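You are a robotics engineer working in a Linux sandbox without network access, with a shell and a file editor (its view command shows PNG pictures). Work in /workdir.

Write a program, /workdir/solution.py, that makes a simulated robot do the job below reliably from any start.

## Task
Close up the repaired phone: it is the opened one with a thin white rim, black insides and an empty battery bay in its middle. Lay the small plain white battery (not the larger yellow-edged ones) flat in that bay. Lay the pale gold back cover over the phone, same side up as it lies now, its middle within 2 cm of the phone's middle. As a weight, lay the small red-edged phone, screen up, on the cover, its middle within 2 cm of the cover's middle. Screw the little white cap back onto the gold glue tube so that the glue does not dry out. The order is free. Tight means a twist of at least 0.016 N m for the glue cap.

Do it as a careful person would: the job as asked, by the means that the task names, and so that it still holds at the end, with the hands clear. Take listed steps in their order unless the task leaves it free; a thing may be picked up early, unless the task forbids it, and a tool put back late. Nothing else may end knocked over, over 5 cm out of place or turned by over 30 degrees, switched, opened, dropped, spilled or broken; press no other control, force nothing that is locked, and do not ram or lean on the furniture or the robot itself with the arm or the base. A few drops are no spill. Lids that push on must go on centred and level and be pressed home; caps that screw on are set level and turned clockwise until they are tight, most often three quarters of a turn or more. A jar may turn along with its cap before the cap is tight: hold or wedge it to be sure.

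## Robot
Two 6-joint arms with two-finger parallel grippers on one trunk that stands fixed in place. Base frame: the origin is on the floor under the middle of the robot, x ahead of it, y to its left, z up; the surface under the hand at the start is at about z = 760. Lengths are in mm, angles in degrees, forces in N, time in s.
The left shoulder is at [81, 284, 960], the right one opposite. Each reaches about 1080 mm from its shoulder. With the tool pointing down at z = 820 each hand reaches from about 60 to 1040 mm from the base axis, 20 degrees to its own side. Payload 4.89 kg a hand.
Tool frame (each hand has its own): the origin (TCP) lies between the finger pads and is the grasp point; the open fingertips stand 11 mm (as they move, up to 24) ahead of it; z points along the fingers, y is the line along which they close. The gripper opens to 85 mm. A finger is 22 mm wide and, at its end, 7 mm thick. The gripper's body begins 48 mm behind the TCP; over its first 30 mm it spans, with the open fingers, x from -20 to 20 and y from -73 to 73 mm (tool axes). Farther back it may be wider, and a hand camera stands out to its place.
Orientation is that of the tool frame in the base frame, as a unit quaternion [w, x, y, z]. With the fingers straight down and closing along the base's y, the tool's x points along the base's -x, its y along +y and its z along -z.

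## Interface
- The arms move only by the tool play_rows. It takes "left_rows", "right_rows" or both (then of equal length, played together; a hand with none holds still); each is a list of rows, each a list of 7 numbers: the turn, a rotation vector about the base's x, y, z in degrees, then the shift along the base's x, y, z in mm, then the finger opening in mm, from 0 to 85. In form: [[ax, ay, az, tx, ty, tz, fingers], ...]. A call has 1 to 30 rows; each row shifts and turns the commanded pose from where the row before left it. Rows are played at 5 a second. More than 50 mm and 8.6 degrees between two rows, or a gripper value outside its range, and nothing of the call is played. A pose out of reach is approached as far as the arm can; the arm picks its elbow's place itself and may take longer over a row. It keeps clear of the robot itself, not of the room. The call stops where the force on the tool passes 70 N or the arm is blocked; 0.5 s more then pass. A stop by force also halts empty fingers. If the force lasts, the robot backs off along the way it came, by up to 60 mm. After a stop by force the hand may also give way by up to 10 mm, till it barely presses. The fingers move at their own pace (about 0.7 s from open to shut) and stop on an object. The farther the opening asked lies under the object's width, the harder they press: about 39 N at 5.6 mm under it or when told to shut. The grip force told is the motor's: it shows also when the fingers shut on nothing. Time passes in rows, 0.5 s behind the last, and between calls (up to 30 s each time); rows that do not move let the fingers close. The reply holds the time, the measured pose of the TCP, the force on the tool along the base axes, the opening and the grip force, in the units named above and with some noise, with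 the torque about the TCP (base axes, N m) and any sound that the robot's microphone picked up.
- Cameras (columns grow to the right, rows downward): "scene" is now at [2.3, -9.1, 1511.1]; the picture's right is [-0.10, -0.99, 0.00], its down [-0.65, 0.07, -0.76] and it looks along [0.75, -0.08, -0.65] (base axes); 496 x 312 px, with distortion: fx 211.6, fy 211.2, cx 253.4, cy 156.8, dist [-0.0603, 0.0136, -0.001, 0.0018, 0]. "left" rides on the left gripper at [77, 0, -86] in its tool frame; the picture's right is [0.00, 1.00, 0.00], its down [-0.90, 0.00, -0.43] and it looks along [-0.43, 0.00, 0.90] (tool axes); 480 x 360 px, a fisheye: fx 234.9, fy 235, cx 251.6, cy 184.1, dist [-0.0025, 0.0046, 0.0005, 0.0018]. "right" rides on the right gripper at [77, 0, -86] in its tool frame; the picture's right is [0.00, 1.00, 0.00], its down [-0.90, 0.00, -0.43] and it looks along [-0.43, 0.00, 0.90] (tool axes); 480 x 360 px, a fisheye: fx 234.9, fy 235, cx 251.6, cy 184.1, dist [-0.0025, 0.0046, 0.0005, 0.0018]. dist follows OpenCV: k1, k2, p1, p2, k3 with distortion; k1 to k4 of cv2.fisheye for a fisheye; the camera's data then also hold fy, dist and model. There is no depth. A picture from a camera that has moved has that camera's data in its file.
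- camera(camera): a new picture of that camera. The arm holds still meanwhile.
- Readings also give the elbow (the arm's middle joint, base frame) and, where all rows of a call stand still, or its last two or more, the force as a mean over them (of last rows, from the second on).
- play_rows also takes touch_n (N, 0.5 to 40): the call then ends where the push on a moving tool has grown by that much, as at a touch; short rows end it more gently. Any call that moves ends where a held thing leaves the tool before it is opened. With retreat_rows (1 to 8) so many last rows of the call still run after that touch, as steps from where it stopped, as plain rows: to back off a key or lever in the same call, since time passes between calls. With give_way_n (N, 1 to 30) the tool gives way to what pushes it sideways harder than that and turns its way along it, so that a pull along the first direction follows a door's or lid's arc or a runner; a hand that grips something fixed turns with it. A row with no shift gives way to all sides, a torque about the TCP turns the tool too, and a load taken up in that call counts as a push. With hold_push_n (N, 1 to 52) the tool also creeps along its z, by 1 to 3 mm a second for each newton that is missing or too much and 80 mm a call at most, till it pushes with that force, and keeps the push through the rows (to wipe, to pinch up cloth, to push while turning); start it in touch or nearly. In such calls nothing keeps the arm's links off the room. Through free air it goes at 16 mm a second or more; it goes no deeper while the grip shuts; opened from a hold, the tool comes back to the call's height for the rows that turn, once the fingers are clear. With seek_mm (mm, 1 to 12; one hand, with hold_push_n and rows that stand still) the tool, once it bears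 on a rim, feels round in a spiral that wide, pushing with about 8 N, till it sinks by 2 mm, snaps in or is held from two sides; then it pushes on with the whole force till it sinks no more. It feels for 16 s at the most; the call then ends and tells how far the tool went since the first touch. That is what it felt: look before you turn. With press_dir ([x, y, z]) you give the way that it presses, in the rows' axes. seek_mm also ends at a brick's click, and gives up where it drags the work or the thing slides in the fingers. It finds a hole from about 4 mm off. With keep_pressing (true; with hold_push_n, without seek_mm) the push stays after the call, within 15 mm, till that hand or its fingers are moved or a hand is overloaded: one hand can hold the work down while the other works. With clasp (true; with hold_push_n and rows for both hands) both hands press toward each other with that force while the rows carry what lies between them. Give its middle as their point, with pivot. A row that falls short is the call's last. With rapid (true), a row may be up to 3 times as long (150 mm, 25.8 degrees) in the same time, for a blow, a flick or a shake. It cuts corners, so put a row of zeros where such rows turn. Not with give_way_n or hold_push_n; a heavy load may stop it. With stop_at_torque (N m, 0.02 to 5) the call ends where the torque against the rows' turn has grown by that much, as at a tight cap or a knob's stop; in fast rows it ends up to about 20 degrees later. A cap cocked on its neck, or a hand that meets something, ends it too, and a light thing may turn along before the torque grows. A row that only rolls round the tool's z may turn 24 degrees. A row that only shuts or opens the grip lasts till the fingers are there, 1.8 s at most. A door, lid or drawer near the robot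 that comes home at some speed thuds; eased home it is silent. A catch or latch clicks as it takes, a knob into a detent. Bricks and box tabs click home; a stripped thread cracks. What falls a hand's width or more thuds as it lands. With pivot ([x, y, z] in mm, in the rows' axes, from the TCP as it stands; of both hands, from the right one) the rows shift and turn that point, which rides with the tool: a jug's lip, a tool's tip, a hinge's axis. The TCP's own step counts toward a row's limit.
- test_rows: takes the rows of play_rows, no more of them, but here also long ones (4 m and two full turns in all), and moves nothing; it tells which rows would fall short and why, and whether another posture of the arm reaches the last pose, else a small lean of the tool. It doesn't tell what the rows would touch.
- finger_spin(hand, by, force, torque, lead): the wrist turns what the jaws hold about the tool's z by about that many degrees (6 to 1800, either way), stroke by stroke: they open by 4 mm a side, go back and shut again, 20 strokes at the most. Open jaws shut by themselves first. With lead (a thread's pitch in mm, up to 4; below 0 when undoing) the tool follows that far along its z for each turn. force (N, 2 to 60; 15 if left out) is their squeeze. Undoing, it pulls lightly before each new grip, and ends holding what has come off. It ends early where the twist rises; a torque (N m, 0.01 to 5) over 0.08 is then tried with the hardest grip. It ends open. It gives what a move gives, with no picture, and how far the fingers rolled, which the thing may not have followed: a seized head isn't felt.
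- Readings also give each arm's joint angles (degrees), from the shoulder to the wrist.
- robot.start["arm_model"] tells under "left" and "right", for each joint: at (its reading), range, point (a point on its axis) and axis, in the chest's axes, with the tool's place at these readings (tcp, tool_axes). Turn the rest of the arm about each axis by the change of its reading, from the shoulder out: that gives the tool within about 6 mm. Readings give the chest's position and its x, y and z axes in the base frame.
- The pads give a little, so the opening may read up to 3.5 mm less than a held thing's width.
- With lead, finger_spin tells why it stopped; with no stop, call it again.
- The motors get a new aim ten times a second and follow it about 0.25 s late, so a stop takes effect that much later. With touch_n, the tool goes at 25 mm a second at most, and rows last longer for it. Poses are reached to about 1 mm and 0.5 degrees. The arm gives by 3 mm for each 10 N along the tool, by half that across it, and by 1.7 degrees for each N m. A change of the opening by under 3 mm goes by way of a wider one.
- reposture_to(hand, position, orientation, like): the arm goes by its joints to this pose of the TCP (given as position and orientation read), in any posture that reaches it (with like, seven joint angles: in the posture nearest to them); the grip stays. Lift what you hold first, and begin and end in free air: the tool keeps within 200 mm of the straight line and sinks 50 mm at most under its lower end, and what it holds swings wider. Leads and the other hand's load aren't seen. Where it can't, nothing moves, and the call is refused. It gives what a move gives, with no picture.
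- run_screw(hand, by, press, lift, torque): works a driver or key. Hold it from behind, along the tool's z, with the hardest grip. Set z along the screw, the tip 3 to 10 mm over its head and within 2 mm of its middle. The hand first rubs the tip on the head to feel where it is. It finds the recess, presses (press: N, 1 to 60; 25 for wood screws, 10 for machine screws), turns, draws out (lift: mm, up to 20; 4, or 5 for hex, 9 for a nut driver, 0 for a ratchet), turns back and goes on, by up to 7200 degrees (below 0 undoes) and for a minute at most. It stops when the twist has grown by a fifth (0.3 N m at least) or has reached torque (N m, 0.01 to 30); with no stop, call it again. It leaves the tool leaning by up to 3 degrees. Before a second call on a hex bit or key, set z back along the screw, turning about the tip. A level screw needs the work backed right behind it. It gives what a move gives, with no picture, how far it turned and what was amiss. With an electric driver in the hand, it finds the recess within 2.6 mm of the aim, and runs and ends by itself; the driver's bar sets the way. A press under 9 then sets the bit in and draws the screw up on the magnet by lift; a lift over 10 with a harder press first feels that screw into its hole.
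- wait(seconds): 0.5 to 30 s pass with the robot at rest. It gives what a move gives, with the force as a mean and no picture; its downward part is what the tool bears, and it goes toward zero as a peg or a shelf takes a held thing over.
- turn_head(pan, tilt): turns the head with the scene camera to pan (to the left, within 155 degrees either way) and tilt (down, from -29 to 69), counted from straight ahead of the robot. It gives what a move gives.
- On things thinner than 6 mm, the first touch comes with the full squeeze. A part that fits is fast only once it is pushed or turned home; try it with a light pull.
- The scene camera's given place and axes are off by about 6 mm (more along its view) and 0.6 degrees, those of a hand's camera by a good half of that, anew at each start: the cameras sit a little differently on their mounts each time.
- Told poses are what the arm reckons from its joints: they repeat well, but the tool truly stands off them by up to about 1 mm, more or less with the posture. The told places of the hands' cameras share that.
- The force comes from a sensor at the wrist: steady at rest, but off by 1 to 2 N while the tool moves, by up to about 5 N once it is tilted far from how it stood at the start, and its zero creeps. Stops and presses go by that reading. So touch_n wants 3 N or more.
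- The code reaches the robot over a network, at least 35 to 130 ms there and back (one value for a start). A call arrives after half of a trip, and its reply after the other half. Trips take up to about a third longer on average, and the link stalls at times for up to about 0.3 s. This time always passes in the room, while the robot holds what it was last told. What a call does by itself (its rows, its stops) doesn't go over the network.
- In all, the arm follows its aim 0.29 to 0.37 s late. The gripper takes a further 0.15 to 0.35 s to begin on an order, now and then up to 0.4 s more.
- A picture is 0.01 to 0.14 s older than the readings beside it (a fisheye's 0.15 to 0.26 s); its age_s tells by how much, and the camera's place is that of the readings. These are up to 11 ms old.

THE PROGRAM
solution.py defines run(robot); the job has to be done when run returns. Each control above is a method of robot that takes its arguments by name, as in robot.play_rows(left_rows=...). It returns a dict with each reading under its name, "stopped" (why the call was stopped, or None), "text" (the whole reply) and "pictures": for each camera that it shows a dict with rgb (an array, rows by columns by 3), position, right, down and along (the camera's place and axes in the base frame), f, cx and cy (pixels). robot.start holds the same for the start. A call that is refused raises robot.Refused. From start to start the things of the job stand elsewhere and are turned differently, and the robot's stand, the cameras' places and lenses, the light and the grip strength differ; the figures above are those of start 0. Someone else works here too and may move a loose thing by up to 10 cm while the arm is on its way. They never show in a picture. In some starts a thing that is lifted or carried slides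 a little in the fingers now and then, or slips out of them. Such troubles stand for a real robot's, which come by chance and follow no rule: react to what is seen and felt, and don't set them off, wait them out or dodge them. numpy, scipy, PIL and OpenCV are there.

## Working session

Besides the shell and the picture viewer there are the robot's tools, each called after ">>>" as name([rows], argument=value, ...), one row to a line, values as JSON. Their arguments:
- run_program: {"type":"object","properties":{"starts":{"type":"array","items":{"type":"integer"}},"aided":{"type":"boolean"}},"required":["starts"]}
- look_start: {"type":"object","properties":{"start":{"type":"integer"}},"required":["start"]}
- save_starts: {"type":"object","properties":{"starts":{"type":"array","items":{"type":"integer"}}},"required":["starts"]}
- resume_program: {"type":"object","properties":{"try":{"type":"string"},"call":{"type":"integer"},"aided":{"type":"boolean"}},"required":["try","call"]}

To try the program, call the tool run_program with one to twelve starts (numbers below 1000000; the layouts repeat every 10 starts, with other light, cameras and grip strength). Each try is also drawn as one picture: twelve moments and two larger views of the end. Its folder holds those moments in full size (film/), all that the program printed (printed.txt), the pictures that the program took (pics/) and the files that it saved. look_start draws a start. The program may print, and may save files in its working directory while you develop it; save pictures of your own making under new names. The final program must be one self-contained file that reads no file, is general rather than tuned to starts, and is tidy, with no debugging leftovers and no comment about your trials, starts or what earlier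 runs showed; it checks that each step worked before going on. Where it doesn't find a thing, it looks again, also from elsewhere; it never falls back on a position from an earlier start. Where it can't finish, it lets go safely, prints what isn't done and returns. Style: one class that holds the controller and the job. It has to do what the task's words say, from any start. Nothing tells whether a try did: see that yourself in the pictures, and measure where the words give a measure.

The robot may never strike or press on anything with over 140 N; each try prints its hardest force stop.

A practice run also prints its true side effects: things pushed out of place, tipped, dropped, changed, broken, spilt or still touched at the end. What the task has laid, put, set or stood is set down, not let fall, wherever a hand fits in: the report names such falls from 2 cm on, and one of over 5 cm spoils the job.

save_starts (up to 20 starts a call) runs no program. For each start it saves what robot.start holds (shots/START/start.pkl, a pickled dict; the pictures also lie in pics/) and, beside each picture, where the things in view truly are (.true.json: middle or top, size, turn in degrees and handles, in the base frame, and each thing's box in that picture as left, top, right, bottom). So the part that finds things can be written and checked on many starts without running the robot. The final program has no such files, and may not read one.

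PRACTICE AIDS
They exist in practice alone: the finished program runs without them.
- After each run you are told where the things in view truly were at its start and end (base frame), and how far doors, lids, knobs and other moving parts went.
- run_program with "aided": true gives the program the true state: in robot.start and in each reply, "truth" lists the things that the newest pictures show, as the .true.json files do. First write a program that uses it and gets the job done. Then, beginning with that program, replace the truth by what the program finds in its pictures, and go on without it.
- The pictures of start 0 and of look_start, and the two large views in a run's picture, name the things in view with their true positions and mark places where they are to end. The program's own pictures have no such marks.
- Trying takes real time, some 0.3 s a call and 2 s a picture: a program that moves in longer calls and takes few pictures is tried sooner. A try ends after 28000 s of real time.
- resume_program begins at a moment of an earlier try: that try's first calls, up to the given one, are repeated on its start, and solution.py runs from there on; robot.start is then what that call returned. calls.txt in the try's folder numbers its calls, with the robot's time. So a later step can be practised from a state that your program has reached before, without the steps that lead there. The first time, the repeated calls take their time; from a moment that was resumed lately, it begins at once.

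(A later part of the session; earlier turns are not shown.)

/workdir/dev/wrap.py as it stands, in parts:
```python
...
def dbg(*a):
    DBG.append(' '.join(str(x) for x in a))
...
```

>>> run_program(starts=[50,51,52,53,54,55,56,57,58,59,60,61])

```text
start 50: the program ran to its end; ended at 472 s after 215 calls; force stops 0; side effects: none; picture: runs/025_start50/film.png
truly, at the start (base frame, mm): spare battery middle [585.0, 361.0, 762.0], turned 72.0 degrees; battery bay top [855.0, 226.0, 776.0], turned -90.0 degrees; back cover middle [721.0, 244.0, 763.0], turned -90.0 degrees; opened phone middle [874.0, 227.0, 776.0], turned -90.0 degrees; phone middle [545.0, -22.0, 765.0], turned -90.0 degrees; glue tube middle [719.0, -3.0, 769.0], turned -45.0 degrees; glue cap middle [720.0, -130.0, 771.0], turned -90.0 degrees; speaker module middle [811.0, 227.0, 778.0], turned -90.0 degrees; screwdriver middle [849.0, 325.0, 775.0], turned -155.0 degrees
truly, at the end (base frame, mm): battery bay top [855.0, 226.0, 776.0], turned -90.0 degrees; back cover middle [873.0, 227.0, 783.0], turned -90.0 degrees; opened phone middle [874.0, 227.0, 776.0], turned -90.0 degrees; phone middle [873.0, 227.0, 786.0], turned -90.0 degrees; glue tube middle [721.0, -2.0, 769.0], turned -45.0 degrees; screw dish middle [715.0, -475.0, 767.0], turned -90.0 degrees; swivel cap middle [824.0, 379.0, 775.0], turned to 0.0 degrees (shut 0.0, open 360.0); temperature dial middle [813.0, -578.0, 790.0], turned to 0.0 degrees (shut 0.0, open 120.0); screwdriver middle [849.0, 325.0, 775.0], turned -155.0 degrees; warming plate switch middle [822.0, -615.0, 791.0], turned to -12.0 degrees (shut -12.0, open 12.0)
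truly, parts that move: temperature dial turns from 0 (shut) to 120 (open) degrees: 0 at the start, 0 to 0 on the way, 0 at the end; warming plate switch turns from -12 (shut) to 12 (open) degrees: -12 at the start, -12 to -12 on the way, -12 at the end; tweezer leg turns from 0 (shut) to 3 (open) degrees: -0 at the start, -0 to -0 on the way, -0 at the end; swivel cap turns from 0 (shut) to 360 (open) degrees: 0 at the start, 0 to 0 on the way, 0 at the end; wallet flap turns from 178 (shut) to 0 (open) degrees: 0 at the start, 0 to 0 on the way, 0 at the end; power key slides from 0 (shut) to 1 (open) mm: -0 at the start, -0 to -0 on the way, -0 at the end
The battery is not where it was.
All done.
calls 216 t 471.9 cpu 53

start 51: the program ran to its end; ended at 584 s after 253 calls; force stops 0; side effects: none; picture: runs/025_start51/film.png
truly, at the start (base frame, mm): spare battery middle [600.0, 332.0, 762.0], turned 108.0 degrees; battery bay top [855.0, 126.0, 776.0], turned -90.0 degrees; back cover middle [493.0, 68.0, 763.0], turned -90.0 degrees; opened phone middle [874.0, 127.0, 776.0], turned -90.0 degrees; phone middle [586.0, -61.0, 765.0], turned -90.0 degrees; glue tube middle [719.0, -103.0, 769.0], turned -45.0 degrees; glue cap middle [720.0, -230.0, 771.0], turned -90.0 degrees; speaker module middle [811.0, 127.0, 778.0], turned -90.0 degrees; screwdriver middle [849.0, 225.0, 775.0], turned -155.0 degrees; wallet flap middle [939.0, -305.0, 773.0], turned to 0.0 degrees (shut 178.0, open 0.0); screw dish middle [715.0, -575.0, 767.0], turned -90.0 degrees; bit wallet middle [945.0, -202.0, 778.0], turned -93.0 degrees; opening strip middle [879.0, -31.0, 772.0], turned -85.0 degrees; board cover middle [918.0, 127.0, 778.0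], turned -90.0 degrees; tweezer leg middle [889.0, 17.0, 776.0], turned to -0.0 degrees (shut 0.0, open 3.0)
truly, at the end (base frame, mm): battery bay top [855.0, 126.0, 776.0], turned -90.0 degrees; back cover middle [873.0, 127.0, 783.0], turned -90.0 degrees; opened phone middle [874.0, 127.0, 776.0], turned -90.0 degrees; phone middle [873.0, 126.0, 786.0], turned -89.0 degrees; glue tube middle [718.0, -103.0, 769.0], turned -45.0 degrees; screw dish middle [715.0, -575.0, 767.0], turned -90.0 degrees; swivel cap middle [824.0, 279.0, 775.0], turned to 0.0 degrees (shut 0.0, open 360.0); screwdriver middle [849.0, 225.0, 775.0], turned -155.0 degrees
truly, parts that move: wallet flap turns from 178 (shut) to 0 (open) degrees: 0 at the start, 0 to 0 on the way, 0 at the end; tweezer leg turns from 0 (shut) to 3 (open) degrees: -0 at the start, -0 to -0 on the way, -0 at the end; swivel cap turns from 0 (shut) to 360 (open) degrees: 0 at the start, 0 to 0 on the way, 0 at the end; clamp jaw turns from 0 (shut) to 20 (open) degrees: -0.2 at the start, -0.2 to -0.2 on the way, -0.2 at the end; power key slides from 0 (shut) to 1 (open) mm: -0 at the start, -0 to -0 on the way, -0 at the end
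The battery slipped out of the fingers.
The glue cap slipped out of the fingers.
All done.
calls 254 t 584.0 cpu 55

start 52: the program ran to its end; ended at 486 s after 208 calls; force stops 0; side effects: none; picture: runs/025_start52/film.png
truly, at the start (base frame, mm): spare battery middle [516.0, 179.0, 762.0], turned 9.0 degrees; battery bay top [905.0, 126.0, 776.0], turned -90.0 degrees; back cover middle [654.0, 228.0, 763.0], turned -90.0 degrees; opened phone middle [924.0, 127.0, 776.0], turned -90.0 degrees; phone middle [515.0, -4.0, 765.0], turned -90.0 degrees; glue tube middle [769.0, -103.0, 769.0], turned -45.0 degrees; glue cap middle [770.0, -230.0, 771.0], turned -90.0 degrees; speaker module middle [861.0, 127.0, 778.0], turned -90.0 degrees; screwdriver middle [899.0, 225.0, 775.0], turned -155.0 degrees
truly, at the end (base frame, mm): battery bay top [905.0, 126.0, 776.0], turned -90.0 degrees; back cover middle [924.0, 126.0, 783.0], turned -90.0 degrees; opened phone middle [924.0, 127.0, 776.0], turned -90.0 degrees; phone middle [923.0, 126.0, 786.0], turned -90.0 degrees; glue tube middle [769.0, -104.0, 769.0], turned -45.0 degrees; screw dish middle [765.0, -575.0, 767.0], turned -90.0 degrees; swivel cap middle [874.0, 279.0, 775.0], turned to 0.0 degrees (shut 0.0, open 360.0)
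truly, parts that move: tweezer leg turns from 0 (shut) to 3 (open) degrees: -0 at the start, -0 to -0 on the way, -0 at the end; swivel cap turns from 0 (shut) to 360 (open) degrees: 0 at the start, 0 to 0 on the way, 0 at the end; wallet flap turns from 178 (shut) to 0 (open) degrees: 0 at the start, 0 to 0 on the way, 0 at the end; power key slides from 0 (shut) to 1 (open) mm: -0 at the start, -0 to -0 on the way, -0 at the end
The battery is not where it was.
All done.
calls 209 t 485.7 cpu 51

start 53: the program ran to its end; ended at 561 s after 271 calls; force stops 0; side effects: none; picture: runs/025_start53/film.png
truly, at the start (base frame, mm): spare battery middle [429.0, 331.0, 762.0], turned -144.0 degrees; battery bay top [805.0, 126.0, 776.0], turned -90.0 degrees; back cover middle [483.0, 57.0, 763.0], turned -90.0 degrees; opened phone middle [824.0, 127.0, 776.0], turned -90.0 degrees; phone middle [553.0, -157.0, 765.0], turned -90.0 degrees; glue tube middle [669.0, -103.0, 769.0], turned -45.0 degrees; glue cap middle [670.0, -230.0, 771.0], turned -90.0 degrees; screwdriver middle [799.0, 225.0, 775.0], turned -155.0 degrees; speaker module middle [761.0, 127.0, 778.0], turned -90.0 degrees; wallet flap middle [889.0, -305.0, 773.0], turned to 0.0 degrees (shut 178.0, open 0.0); bit wallet middle [895.0, -202.0, 778.0], turned -93.0 degrees; board cover middle [868.0, 127.0, 778.0], turned -90.0 degrees; screw dish middle [665.0, -575.0, 767.0], turned -90.0 degrees; backless phone middle [928.0, 301.0, 783.0], turned -87.0 degrees; long phone frame middle [927.0, 299.0, 775.0], turned -85.0 degrees; tweezer leg middle [839.0, 17.0, 776.0], turned to -0.0 degrees (shut 0.0, open 3.0)
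truly, at the end (base frame, mm): battery bay top [805.0, 126.0, 776.0], turned -90.0 degrees; back cover middle [825.0, 126.0, 783.0], turned -91.0 degrees; opened phone middle [824.0, 127.0, 776.0], turned -90.0 degrees; phone middle [824.0, 126.0, 786.0], turned -90.0 degrees; glue tube middle [668.0, -103.0, 769.0], turned -46.0 degrees; screw dish middle [665.0, -575.0, 767.0], turned -90.0 degrees; swivel cap middle [774.0, 279.0, 775.0], turned to 0.0 degrees (shut 0.0, open 360.0); screwdriver middle [799.0, 225.0, 775.0], turned -155.0 degrees; temperature dial middle [763.0, -678.0, 790.0], turned to 0.0 degrees (shut 0.0, open 120.0); speaker module middle [761.0, 127.0, 778.0], turned -90.0 degrees; glue cap middle [698.0, -74.0, 769.0], turned 134.0 degrees
truly, parts that move: wallet flap turns from 178 (shut) to 0 (open) degrees: 0 at the start, 0 to 0 on the way, 0 at the end; tweezer leg turns from 0 (shut) to 3 (open) degrees: -0 at the start, -0 to -0 on the way, -0 at the end; swivel cap turns from 0 (shut) to 360 (open) degrees: 0 at the start, 0 to 0 on the way, 0 at the end; temperature dial turns from 0 (shut) to 120 (open) degrees: 0 at the start, 0 to 0 on the way, 0 at the end; power key slides from 0 (shut) to 1 (open) mm: -0 at the start, -0 to -0 on the way, -0 at the end
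The battery is not where it was.
The battery slipped out of the fingers.
The back cover slipped out of the fingers.
The back cover slipped out of the fingers.
All done.
calls 272 t 560.8 cpu 58

start 54: the program ran to its end; ended at 492 s after 218 calls; force stops 0; side effects: none; picture: runs/025_start54/film.png
truly, at the start (base frame, mm): spare battery middle [614.0, 154.0, 762.0], turned 70.0 degrees; battery bay top [805.0, 126.0, 776.0], turned -90.0 degrees; back cover middle [427.0, 101.0, 763.0], turned -90.0 degrees; opened phone middle [824.0, 127.0, 776.0], turned -90.0 degrees; phone middle [615.0, 62.0, 765.0], turned -90.0 degrees; glue tube middle [669.0, -103.0, 769.0], turned -45.0 degrees; glue cap middle [670.0, -230.0, 771.0], turned -90.0 degrees; opening strip middle [829.0, -31.0, 772.0], turned -85.0 degrees; bit wallet middle [895.0, -202.0, 778.0], turned -93.0 degrees; tweezer leg middle [839.0, 17.0, 776.0], turned to -0.0 degrees (shut 0.0, open 3.0); screwdriver middle [799.0, 225.0, 775.0], turned -155.0 degrees; wallet flap middle [889.0, -305.0, 773.0], turned to 0.0 degrees (shut 178.0, open 0.0); pointed spudger middle [880.0, -3.0, 775.0], turned -81.0 degrees; speaker module middle [761.0, 127.0, 778.0], turned -90.0 degrees; dust brush middle [902.0, -12.0, 775.0], turned -82.0 degrees; board cover middle [868.0, 127.0, 778.0], turned -90.0 degrees
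truly, at the end (base frame, mm): battery bay top [805.0, 126.0, 776.0], turned -90.0 degrees; back cover middle [824.0, 126.0, 783.0], turned -90.0 degrees; opened phone middle [824.0, 127.0, 776.0], turned -90.0 degrees; phone middle [823.0, 127.0, 786.0], turned -90.0 degrees; glue tube middle [669.0, -104.0, 769.0], turned -45.0 degrees; screw dish middle [665.0, -575.0, 767.0], turned -90.0 degrees; swivel cap middle [774.0, 279.0, 775.0], turned to 0.0 degrees (shut 0.0, open 360.0); screwdriver middle [799.0, 225.0, 775.0], turned -155.0 degrees; temperature dial middle [763.0, -678.0, 790.0], turned to 0.0 degrees (shut 0.0, open 120.0); speaker module middle [761.0, 127.0, 778.0], turned -90.0 degrees; glue cap middle [698.0, -75.0, 769.0], turned 135.0 degrees
truly, parts that move: tweezer leg turns from 0 (shut) to 3 (open) degrees: -0 at the start, -0 to -0 on the way, -0 at the end; wallet flap turns from 178 (shut) to 0 (open) degrees: 0 at the start, 0 to 0 on the way, 0 at the end; temperature dial turns from 0 (shut) to 120 (open) degrees: 0 at the start, 0 to 0 on the way, 0 at the end; swivel cap turns from 0 (shut) to 360 (open) degrees: 0 at the start, 0 to 0 on the way, 0 at the end; power key slides from 0 (shut) to 1 (open) mm: -0 at the start, -0 to -0 on the way, -0 at the end
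The back cover slipped out of the fingers.
The fingers cannot get down beside the red phone.
All done.
calls 219 t 492.2 cpu 53

start 55: the program ran to its end; ended at 599 s after 266 calls; force stops 0; side effects: none; picture: runs/025_start55/film.png
truly, at the start (base frame, mm): spare battery middle [469.0, 317.0, 762.0], turned -44.0 degrees; battery bay top [855.0, 226.0, 776.0], turned -90.0 degrees; back cover middle [639.0, 106.0, 763.0], turned -90.0 degrees; opened phone middle [874.0, 227.0, 776.0], turned -90.0 degrees; phone middle [512.0, -36.0, 765.0], turned -90.0 degrees; glue tube middle [719.0, -3.0, 769.0], turned -45.0 degrees; glue cap middle [720.0, -130.0, 771.0], turned -90.0 degrees; screwdriver middle [849.0, 325.0, 775.0], turned -155.0 degrees; speaker module middle [811.0, 227.0, 778.0], turned -90.0 degrees; board cover middle [918.0, 227.0, 778.0], turned -90.0 degrees; backless phone middle [978.0, 401.0, 783.0], turned -87.0 degrees; opening strip middle [880.0, 69.0, 772.0], turned -85.0 degrees; long phone frame middle [977.0, 399.0, 775.0], turned -85.0 degrees; nylon spudger middle [979.0, 356.0, 774.0], turned -87.0 degrees; pry lever middle [993.0, 318.0, 774.0], turned -97.0 degrees; pry stick middle [989.0, 332.0, 773.0], turned -94.0 degrees
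truly, at the end (base frame, mm): battery bay top [855.0, 226.0, 776.0], turned -90.0 degrees; back cover middle [874.0, 227.0, 783.0], turned -90.0 degrees; opened phone middle [874.0, 227.0, 776.0], turned -90.0 degrees; phone middle [873.0, 228.0, 786.0], turned -90.0 degrees; glue tube middle [717.0, -2.0, 769.0], turned -43.0 degrees; screw dish middle [715.0, -475.0, 767.0], turned -90.0 degrees; swivel cap middle [824.0, 379.0, 775.0], turned to 0.0 degrees (shut 0.0, open 360.0); screwdriver middle [849.0, 325.0, 775.0], turned -155.0 degrees; temperature dial middle [813.0, -578.0, 790.0], turned to 0.0 degrees (shut 0.0, open 120.0); speaker module middle [811.0, 227.0, 778.0], turned -90.0 degrees
truly, parts that move: temperature dial turns from 0 (shut) to 120 (open) degrees: 0 at the start, 0 to 0 on the way, 0 at the end; tweezer leg turns from 0 (shut) to 3 (open) degrees: -0 at the start, -0 to -0 on the way, -0 at the end; swivel cap turns from 0 (shut) to 360 (open) degrees: 0 at the start, 0 to 0 on the way, 0 at the end; warming plate switch turns from -12 (shut) to 12 (open) degrees: -12 at the start, -12 to -12 on the way, -12 at the end; wallet flap turns from 178 (shut) to 0 (open) degrees: 0 at the start, 0 to 0 on the way, 0 at the end; power key slides from 0 (shut) to 1 (open) mm: -0 at the start, -0 to -0 on the way, -0 at the end; clamp jaw turns from 0 (shut) to 20 (open) degrees: -0.2 at the start, -0.2 to -0.2 on the way, -0.2 at the end
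The battery slipped out of the fingers.
The glue cap slipped out of the fingers.
All done.
calls 267 t 598.7 cpu 59

start 56: the program ran to its end; ended at 794 s after 355 calls; force stops 0; side effects: none; picture: runs/025_start56/film.png
truly, at the start (base frame, mm): spare battery middle [516.0, 356.0, 762.0], turned 9.0 degrees; battery bay top [855.0, 126.0, 776.0], turned -90.0 degrees; back cover middle [657.0, -4.0, 763.0], turned -90.0 degrees; opened phone middle [874.0, 127.0, 776.0], turned -90.0 degrees; phone middle [558.0, 75.0, 765.0], turned -90.0 degrees; glue tube middle [719.0, -103.0, 769.0], turned -45.0 degrees; glue cap middle [720.0, -230.0, 771.0], turned -90.0 degrees; screwdriver middle [849.0, 225.0, 775.0], turned -155.0 degrees; speaker module middle [811.0, 127.0, 778.0], turned -90.0 degrees; board cover middle [918.0, 127.0, 778.0], turned -90.0 degrees; opening strip middle [879.0, -31.0, 772.0], turned -85.0 degrees; bit wallet middle [945.0, -202.0, 778.0], turned -93.0 degrees; wallet flap middle [939.0, -305.0, 773.0], turned to 0.0 degrees (shut 178.0, open 0.0); backless phone middle [978.0, 301.0, 783.0], turned -87.0 degrees; long phone frame middle [977.0, 299.0, 775.0], turned -85.0 degrees; nylon spudger middle [979.0, 256.0, 774.0], turned -87.0 degrees
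truly, at the end (base frame, mm): battery bay top [855.0, 126.0, 776.0], turned -90.0 degrees; back cover middle [873.0, 126.0, 783.0], turned -90.0 degrees; opened phone middle [874.0, 127.0, 776.0], turned -90.0 degrees; phone middle [873.0, 127.0, 786.0], turned -90.0 degrees; glue tube middle [717.0, -105.0, 769.0], turned -44.0 degrees; screw dish middle [715.0, -575.0, 767.0], turned -90.0 degrees; swivel cap middle [824.0, 279.0, 775.0], turned to 0.0 degrees (shut 0.0, open 360.0); screwdriver middle [849.0, 225.0, 775.0], turned -155.0 degrees
truly, parts that move: wallet flap turns from 178 (shut) to 0 (open) degrees: 0 at the start, 0 to 0 on the way, 0 at the end; tweezer leg turns from 0 (shut) to 3 (open) degrees: -0 at the start, -0 to -0 on the way, -0 at the end; swivel cap turns from 0 (shut) to 360 (open) degrees: 0 at the start, 0 to 0 on the way, 0 at the end; power key slides from 0 (shut) to 1 (open) mm: -0 at the start, -0 to -0 on the way, -0 at the end; clamp jaw turns from 0 (shut) to 20 (open) degrees: -0.2 at the start, -0.2 to -0.2 on the way, -0.2 at the end
The battery slipped out of the fingers.
The red phone slipped out of the fingers.
The glue cap slipped out of the fingers.
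The glue cap slipped out of the fingers.
All done.
calls 356 t 794.2 cpu 70

start 57: the program ran to its end; ended at 433 s after 186 calls; force stops 0; side effects: none; picture: runs/025_start57/film.png
truly, at the start (base frame, mm): spare battery middle [589.0, 187.0, 762.0], turned -32.0 degrees; battery bay top [855.0, 176.0, 776.0], turned -90.0 degrees; back cover middle [563.0, 45.0, 763.0], turned -90.0 degrees; opened phone middle [874.0, 177.0, 776.0], turned -90.0 degrees; phone middle [602.0, -47.0, 765.0], turned -90.0 degrees; glue tube middle [719.0, -53.0, 769.0], turned -45.0 degrees; speaker module middle [811.0, 177.0, 778.0], turned -90.0 degrees; screwdriver middle [849.0, 275.0, 775.0], turned -155.0 degrees; glue cap middle [720.0, -180.0, 771.0], turned -90.0 degrees; board cover middle [918.0, 177.0, 778.0], turned -90.0 degrees; tweezer leg middle [889.0, 67.0, 776.0], turned to -0.0 degrees (shut 0.0, open 3.0); opening strip middle [879.0, 19.0, 772.0], turned -85.0 degrees; nylon spudger middle [980.0, 209.0, 774.0], turned -126.0 degrees; pointed spudger middle [930.0, 47.0, 775.0], turned -81.0 degrees; backless phone middle [978.0, 351.0, 783.0], turned -87.0 degrees; pry lever middle [993.0, 268.0, 774.0], turned -97.0 degrees
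truly, at the end (base frame, mm): battery bay top [855.0, 176.0, 776.0], turned -90.0 degrees; back cover middle [874.0, 176.0, 783.0], turned -90.0 degrees; opened phone middle [874.0, 177.0, 776.0], turned -90.0 degrees; phone middle [874.0, 176.0, 786.0], turned -91.0 degrees; glue tube middle [719.0, -53.0, 769.0], turned -45.0 degrees; screw dish middle [715.0, -525.0, 767.0], turned -90.0 degrees; swivel cap middle [824.0, 329.0, 775.0], turned to 0.0 degrees (shut 0.0, open 360.0); screwdriver middle [849.0, 275.0, 775.0], turned -155.0 degrees; temperature dial middle [813.0, -628.0, 790.0], turned to 0.0 degrees (shut 0.0, open 120.0)
truly, parts that move: tweezer leg turns from 0 (shut) to 3 (open) degrees: -0 at the start, -0 to -0 on the way, -0 at the end; swivel cap turns from 0 (shut) to 360 (open) degrees: 0 at the start, 0 to 0 on the way, 0 at the end; temperature dial turns from 0 (shut) to 120 (open) degrees: 0 at the start, 0 to 0 on the way, 0 at the end; wallet flap turns from 178 (shut) to 0 (open) degrees: 0 at the start, 0 to 0 on the way, 0 at the end; power key slides from 0 (shut) to 1 (open) mm: -0 at the start, -0 to -0 on the way, -0 at the end
All done.
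calls 187 t 433.4 cpu 51

start 58: the program ran to its end; ended at 444 s after 182 calls; force stops 0; side effects: none; picture: runs/025_start58/film.png
truly, at the start (base frame, mm): spare battery middle [514.0, 352.0, 762.0], turned 34.0 degrees; battery bay top [805.0, 126.0, 776.0], turned -90.0 degrees; back cover middle [529.0, -122.0, 763.0], turned -90.0 degrees; opened phone middle [824.0, 127.0, 776.0], turned -90.0 degrees; phone middle [424.0, 80.0, 765.0], turned -90.0 degrees; glue tube middle [669.0, -103.0, 769.0], turned -45.0 degrees; glue cap middle [670.0, -230.0, 771.0], turned -90.0 degrees; opening strip middle [829.0, -31.0, 772.0], turned -85.0 degrees; bit wallet middle [895.0, -202.0, 778.0], turned -93.0 degrees; wallet flap middle [889.0, -305.0, 773.0], turned to 0.0 degrees (shut 178.0, open 0.0); speaker module middle [761.0, 127.0, 778.0], turned -90.0 degrees; tweezer leg middle [839.0, 17.0, 776.0], turned to -0.0 degrees (shut 0.0, open 3.0); screwdriver middle [799.0, 225.0, 775.0], turned -155.0 degrees; pointed spudger middle [880.0, -3.0, 775.0], turned -81.0 degrees; dust brush middle [902.0, -12.0, 775.0], turned -82.0 degrees
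truly, at the end (base frame, mm): battery bay top [805.0, 126.0, 776.0], turned -90.0 degrees; back cover middle [824.0, 127.0, 783.0], turned -90.0 degrees; opened phone middle [824.0, 127.0, 776.0], turned -90.0 degrees; phone middle [823.0, 128.0, 786.0], turned -90.0 degrees; glue tube middle [671.0, -102.0, 769.0], turned -46.0 degrees; screw dish middle [665.0, -575.0, 767.0], turned -90.0 degrees; swivel cap middle [774.0, 279.0, 775.0], turned to 0.0 degrees (shut 0.0, open 360.0); screwdriver middle [799.0, 225.0, 775.0], turned -155.0 degrees; temperature dial middle [763.0, -678.0, 790.0], turned to 0.0 degrees (shut 0.0, open 120.0)
truly, parts that move: wallet flap turns from 178 (shut) to 0 (open) degrees: 0 at the start, 0 to 0 on the way, 0 at the end; tweezer leg turns from 0 (shut) to 3 (open) degrees: -0 at the start, -0 to -0 on the way, -0 at the end; temperature dial turns from 0 (shut) to 120 (open) degrees: 0 at the start, 0 to 0 on the way, 0 at the end; swivel cap turns from 0 (shut) to 360 (open) degrees: 0 at the start, 0 to 0 on the way, 0 at the end; power key slides from 0 (shut) to 1 (open) mm: -0 at the start, -0 to -0 on the way, -0 at the end
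All done.
calls 183 t 444.3 cpu 48

start 59: the program ran to its end; ended at 475 s after 205 calls; force stops 0; side effects: none; picture: runs/025_start59/film.png
truly, at the start (base frame, mm): spare battery middle [776.0, 436.0, 762.0], turned -22.0 degrees; battery bay top [905.0, 226.0, 776.0], turned -90.0 degrees; back cover middle [538.0, 233.0, 763.0], turned -90.0 degrees; opened phone middle [924.0, 227.0, 776.0], turned -90.0 degrees; phone middle [635.0, -39.0, 765.0], turned -90.0 degrees; glue tube middle [769.0, -3.0, 769.0], turned -45.0 degrees; glue cap middle [770.0, -130.0, 771.0], turned -90.0 degrees; screw dish middle [765.0, -475.0, 767.0], turned -90.0 degrees; wallet flap middle [989.0, -205.0, 773.0], turned to 0.0 degrees (shut 178.0, open 0.0); bit wallet middle [995.0, -102.0, 778.0], turned -93.0 degrees; opening strip middle [930.0, 69.0, 772.0], turned -85.0 degrees
truly, at the end (base frame, mm): battery bay top [905.0, 226.0, 776.0], turned -90.0 degrees; back cover middle [924.0, 226.0, 783.0], turned -90.0 degrees; opened phone middle [924.0, 227.0, 776.0], turned -90.0 degrees; phone middle [924.0, 225.0, 786.0], turned -89.0 degrees; glue tube middle [768.0, -4.0, 769.0], turned -46.0 degrees; screw dish middle [765.0, -475.0, 767.0], turned -90.0 degrees; swivel cap middle [874.0, 379.0, 775.0], turned to 0.0 degrees (shut 0.0, open 360.0)
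truly, parts that move: wallet flap turns from 178 (shut) to 0 (open) degrees: 0 at the start, 0 to 0 on the way, 0 at the end; tweezer leg turns from 0 (shut) to 3 (open) degrees: -0 at the start, -0 to -0 on the way, -0 at the end; temperature dial turns from 0 (shut) to 120 (open) degrees: 0 at the start, 0 to 0 on the way, 0 at the end; swivel cap turns from 0 (shut) to 360 (open) degrees: 0 at the start, 0 to 0 on the way, 0 at the end; power key slides from 0 (shut) to 1 (open) mm: -0 at the start, -0 to -0 on the way, -0 at the end
All done.
calls 206 t 475.1 cpu 52

start 60: the program ran to its end; ended at 466 s after 202 calls; force stops 0; side effects: none; picture: runs/025_start60/film.png
truly, at the start (base frame, mm): spare battery middle [585.0, 361.0, 762.0], turned 72.0 degrees; battery bay top [855.0, 226.0, 776.0], turned -90.0 degrees; back cover middle [721.0, 244.0, 763.0], turned -90.0 degrees; opened phone middle [874.0, 227.0, 776.0], turned -90.0 degrees; phone middle [545.0, -22.0, 765.0], turned -90.0 degrees; glue tube middle [719.0, -3.0, 769.0], turned -45.0 degrees; glue cap middle [720.0, -130.0, 771.0], turned -90.0 degrees; speaker module middle [811.0, 227.0, 778.0], turned -90.0 degrees; screwdriver middle [849.0, 325.0, 775.0], turned -155.0 degrees; board cover middle [918.0, 227.0, 778.0], turned -90.0 degrees; wallet flap middle [939.0, -205.0, 773.0], turned to 0.0 degrees (shut 178.0, open 0.0); screw dish middle [715.0, -475.0, 767.0], turned -90.0 degrees; tweezer leg middle [889.0, 117.0, 776.0], turned to -0.0 degrees (shut 0.0, open 3.0); tweezers middle [898.0, 118.0, 772.0], turned -106.0 degrees; bit wallet middle [945.0, -102.0, 778.0], turned -93.0 degrees; backless phone middle [978.0, 401.0, 783.0],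 turned -87.0 degrees
truly, at the end (base frame, mm): battery bay top [855.0, 226.0, 776.0], turned -90.0 degrees; back cover middle [874.0, 225.0, 783.0], turned -90.0 degrees; opened phone middle [874.0, 227.0, 776.0], turned -90.0 degrees; phone middle [873.0, 226.0, 786.0], turned -90.0 degrees; glue tube middle [720.0, -3.0, 769.0], turned -45.0 degrees; screw dish middle [715.0, -475.0, 767.0], turned -90.0 degrees; swivel cap middle [824.0, 379.0, 775.0], turned to 0.0 degrees (shut 0.0, open 360.0); screwdriver middle [849.0, 325.0, 775.0], turned -155.0 degrees; temperature dial middle [813.0, -578.0, 790.0], turned to 0.0 degrees (shut 0.0, open 120.0)
truly, parts that move: wallet flap turns from 178 (shut) to 0 (open) degrees: 0 at the start, 0 to 0 on the way, 0 at the end; tweezer leg turns from 0 (shut) to 3 (open) degrees: -0 at the start, -0 to -0 on the way, -0 at the end; temperature dial turns from 0 (shut) to 120 (open) degrees: 0 at the start, 0 to 0 on the way, 0 at the end; swivel cap turns from 0 (shut) to 360 (open) degrees: 0 at the start, 0 to 0 on the way, 0 at the end; warming plate switch turns from -12 (shut) to 12 (open) degrees: -12 at the start, -12 to -12 on the way, -12 at the end
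The back cover slipped out of the fingers.
All done.
calls 203 t 466.3 cpu 51

start 61: the program ran to its end; ended at 642 s after 292 calls; force stops 0; side effects: none; picture: runs/025_start61/film.png
truly, at the start (base frame, mm): spare battery middle [600.0, 332.0, 762.0], turned 108.0 degrees; battery bay top [855.0, 126.0, 776.0], turned -90.0 degrees; back cover middle [493.0, 68.0, 763.0], turned -90.0 degrees; opened phone middle [874.0, 127.0, 776.0], turned -90.0 degrees; phone middle [586.0, -61.0, 765.0], turned -90.0 degrees; glue tube middle [719.0, -103.0, 769.0], turned -45.0 degrees; glue cap middle [720.0, -230.0, 771.0], turned -90.0 degrees; screwdriver middle [849.0, 225.0, 775.0], turned -155.0 degrees; speaker module middle [811.0, 127.0, 778.0], turned -90.0 degrees; board cover middle [918.0, 127.0, 778.0], turned -90.0 degrees; backless phone middle [978.0, 301.0, 783.0], turned -87.0 degrees; long phone frame middle [977.0, 299.0, 775.0], turned -85.0 degrees; opening strip middle [879.0, -31.0, 772.0], turned -85.0 degrees; nylon spudger middle [979.0, 256.0, 774.0], turned -87.0 degrees; tweezer leg middle [889.0, 17.0, 776.0], turned to -0.0 degrees (shut 0.0, open 3.0); pry lever middle [993.0, 218.0, 774.0], turned -97.0 degrees
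truly, at the end (base frame, mm): battery bay top [855.0, 126.0, 776.0], turned -90.0 degrees; back cover middle [873.0, 126.0, 783.0], turned -90.0 degrees; opened phone middle [874.0, 127.0, 776.0], turned -90.0 degrees; phone middle [873.0, 127.0, 786.0], turned -90.0 degrees; glue tube middle [718.0, -105.0, 769.0], turned -46.0 degrees; screw dish middle [715.0, -575.0, 767.0], turned -90.0 degrees; swivel cap middle [824.0, 279.0, 775.0], turned to 0.1 degrees (shut 0.0, open 360.0); screwdriver middle [849.0, 225.0, 775.0], turned -155.0 degrees
truly, parts that move: tweezer leg turns from 0 (shut) to 3 (open) degrees: -0 at the start, -0 to -0 on the way, -0 at the end; swivel cap turns from 0 (shut) to 360 (open) degrees: 0 at the start, 0 to 0.1 on the way, 0.1 at the end; wallet flap turns from 178 (shut) to 0 (open) degrees: 0 at the start, 0 to 0 on the way, 0 at the end; power key slides from 0 (shut) to 1 (open) mm: -0 at the start, -0 to -0 on the way, -0 at the end
The battery slipped out of the fingers.
The back cover slipped out of the fingers.
The glue cap slipped out of the fingers.
The glue cap slipped out of the fingers.
All done.
calls 293 t 642.0 cpu 63
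```

```bash
cd /workdir; cat > dev/sum.py <<'E'
import sys,glob,re
for r in sorted(glob.glob('/workdir/runs/'+sys.argv[1])):
    L=open(r+'/dbg.txt').read().split('\n'); low={}; spins=[]; ev=[]
    for l in L:
        m=re.match(r'\s+recognise (.*?) (\d\.\d\d)',l)
        if m: low.setdefault(m[1].split()[-1][:3]+('O' if 'opened' in m[1] else ''),[]).append(float(m[2]))
        m=re.match(r'\s+(about|fit in \w+) (.*?) met (\d\.\d\d)',l)
        if m and float(m[3])<0.55: ev.append(f'{m[1][-5:]}:{m[2][-5:]}{m[3]}')
        if 'finger_spin' in l: spins.append(l.split()[-1].replace('.0',''))
        if 'pushed' in l: ev.append('push')
        if 'LEANT' in l or 'blocked' in l: ev.append('LEANT')
    print(r.split('/')[-1][4:], 'spin',','.join(spins),'| low',{k:sorted(x for x in v if x<0.6) for k,v in low.items() if min(v)<(0.45 if k=='cov' else 0.6)},' '.join(ev))
E
python3 dev/sum.py '025*' | cut -c1-330; grep -n -B9 -A8 "cannot get down" runs/025_start54/dbg.txt | cut -c1-150
```

```text
start50 spin 354,1,1 | low {'cov': [0.39, 0.39, 0.44, 0.51]} about:ttery0.29
start51 spin 349,5,0 | low {} 
start52 spin 347,1,1 | low {} about:ttery0.34
start53 spin 344,1,1 | low {} about:ttery0.19 push
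start54 spin 341,1,1 | low {} 
start55 spin 335,1,1 | low {'cap': [0.13, 0.28, 0.28]} push push
start56 spin 350,0,0 | low {'pho': [0.16, 0.26, 0.26], 'cap': [0.14, 0.14, 0.15, 0.15, 0.19, 0.23]} 
start57 spin 353,1,1 | low {'cov': [0.43, 0.51, 0.55]} 
start58 spin 367,1,1 | low {} 
start59 spin 352,1,6 | low {} push
start60 spin 353,1,0 | low {} 
start61 spin 352,0,1 | low {} 
70-[197] lower 35.0 True z=784.3 tips=760.5 F=[0.3, 0.3, 0.9]
71-[199] set down goal [ 668.6 -103.6  759.6   45.2    0.     0. ]
72-  recognise glue tube 0.83 [ 668.  -104.5  759.6   44.7    0.     0. ]
73-  recognise glue tube 0.83 [ 668.  -104.5  759.6   44.7    0.     0. ]
74-  recognise red phone 0.84 [823.  126.1 780.4   0.2   0.    0. ]
75-  recognise back cover 0.48 [826.4 124.4 778.1  -1.1   5.1   6.1]
76-[210] lower 27.2 False z=789.7 tips=776.2 F=[0.3, 0.2, 0.3]
77-[210] rise 7.7 least 7.7 opening 78
78-  about red phone met 0.93 d=[ 0.6  0.4  0.3 -0.1 -0.2  0. ]
79:[212] pick TROUBLE the fingers cannot get down beside the red phone
80-  recognise red phone 0.81 [823.1 126.1 779.8   0.1   0.4  -0.5]
81-  recognise back cover 0.46 [823.1 125.9 779.6  -0.2   0.    0. ]
```

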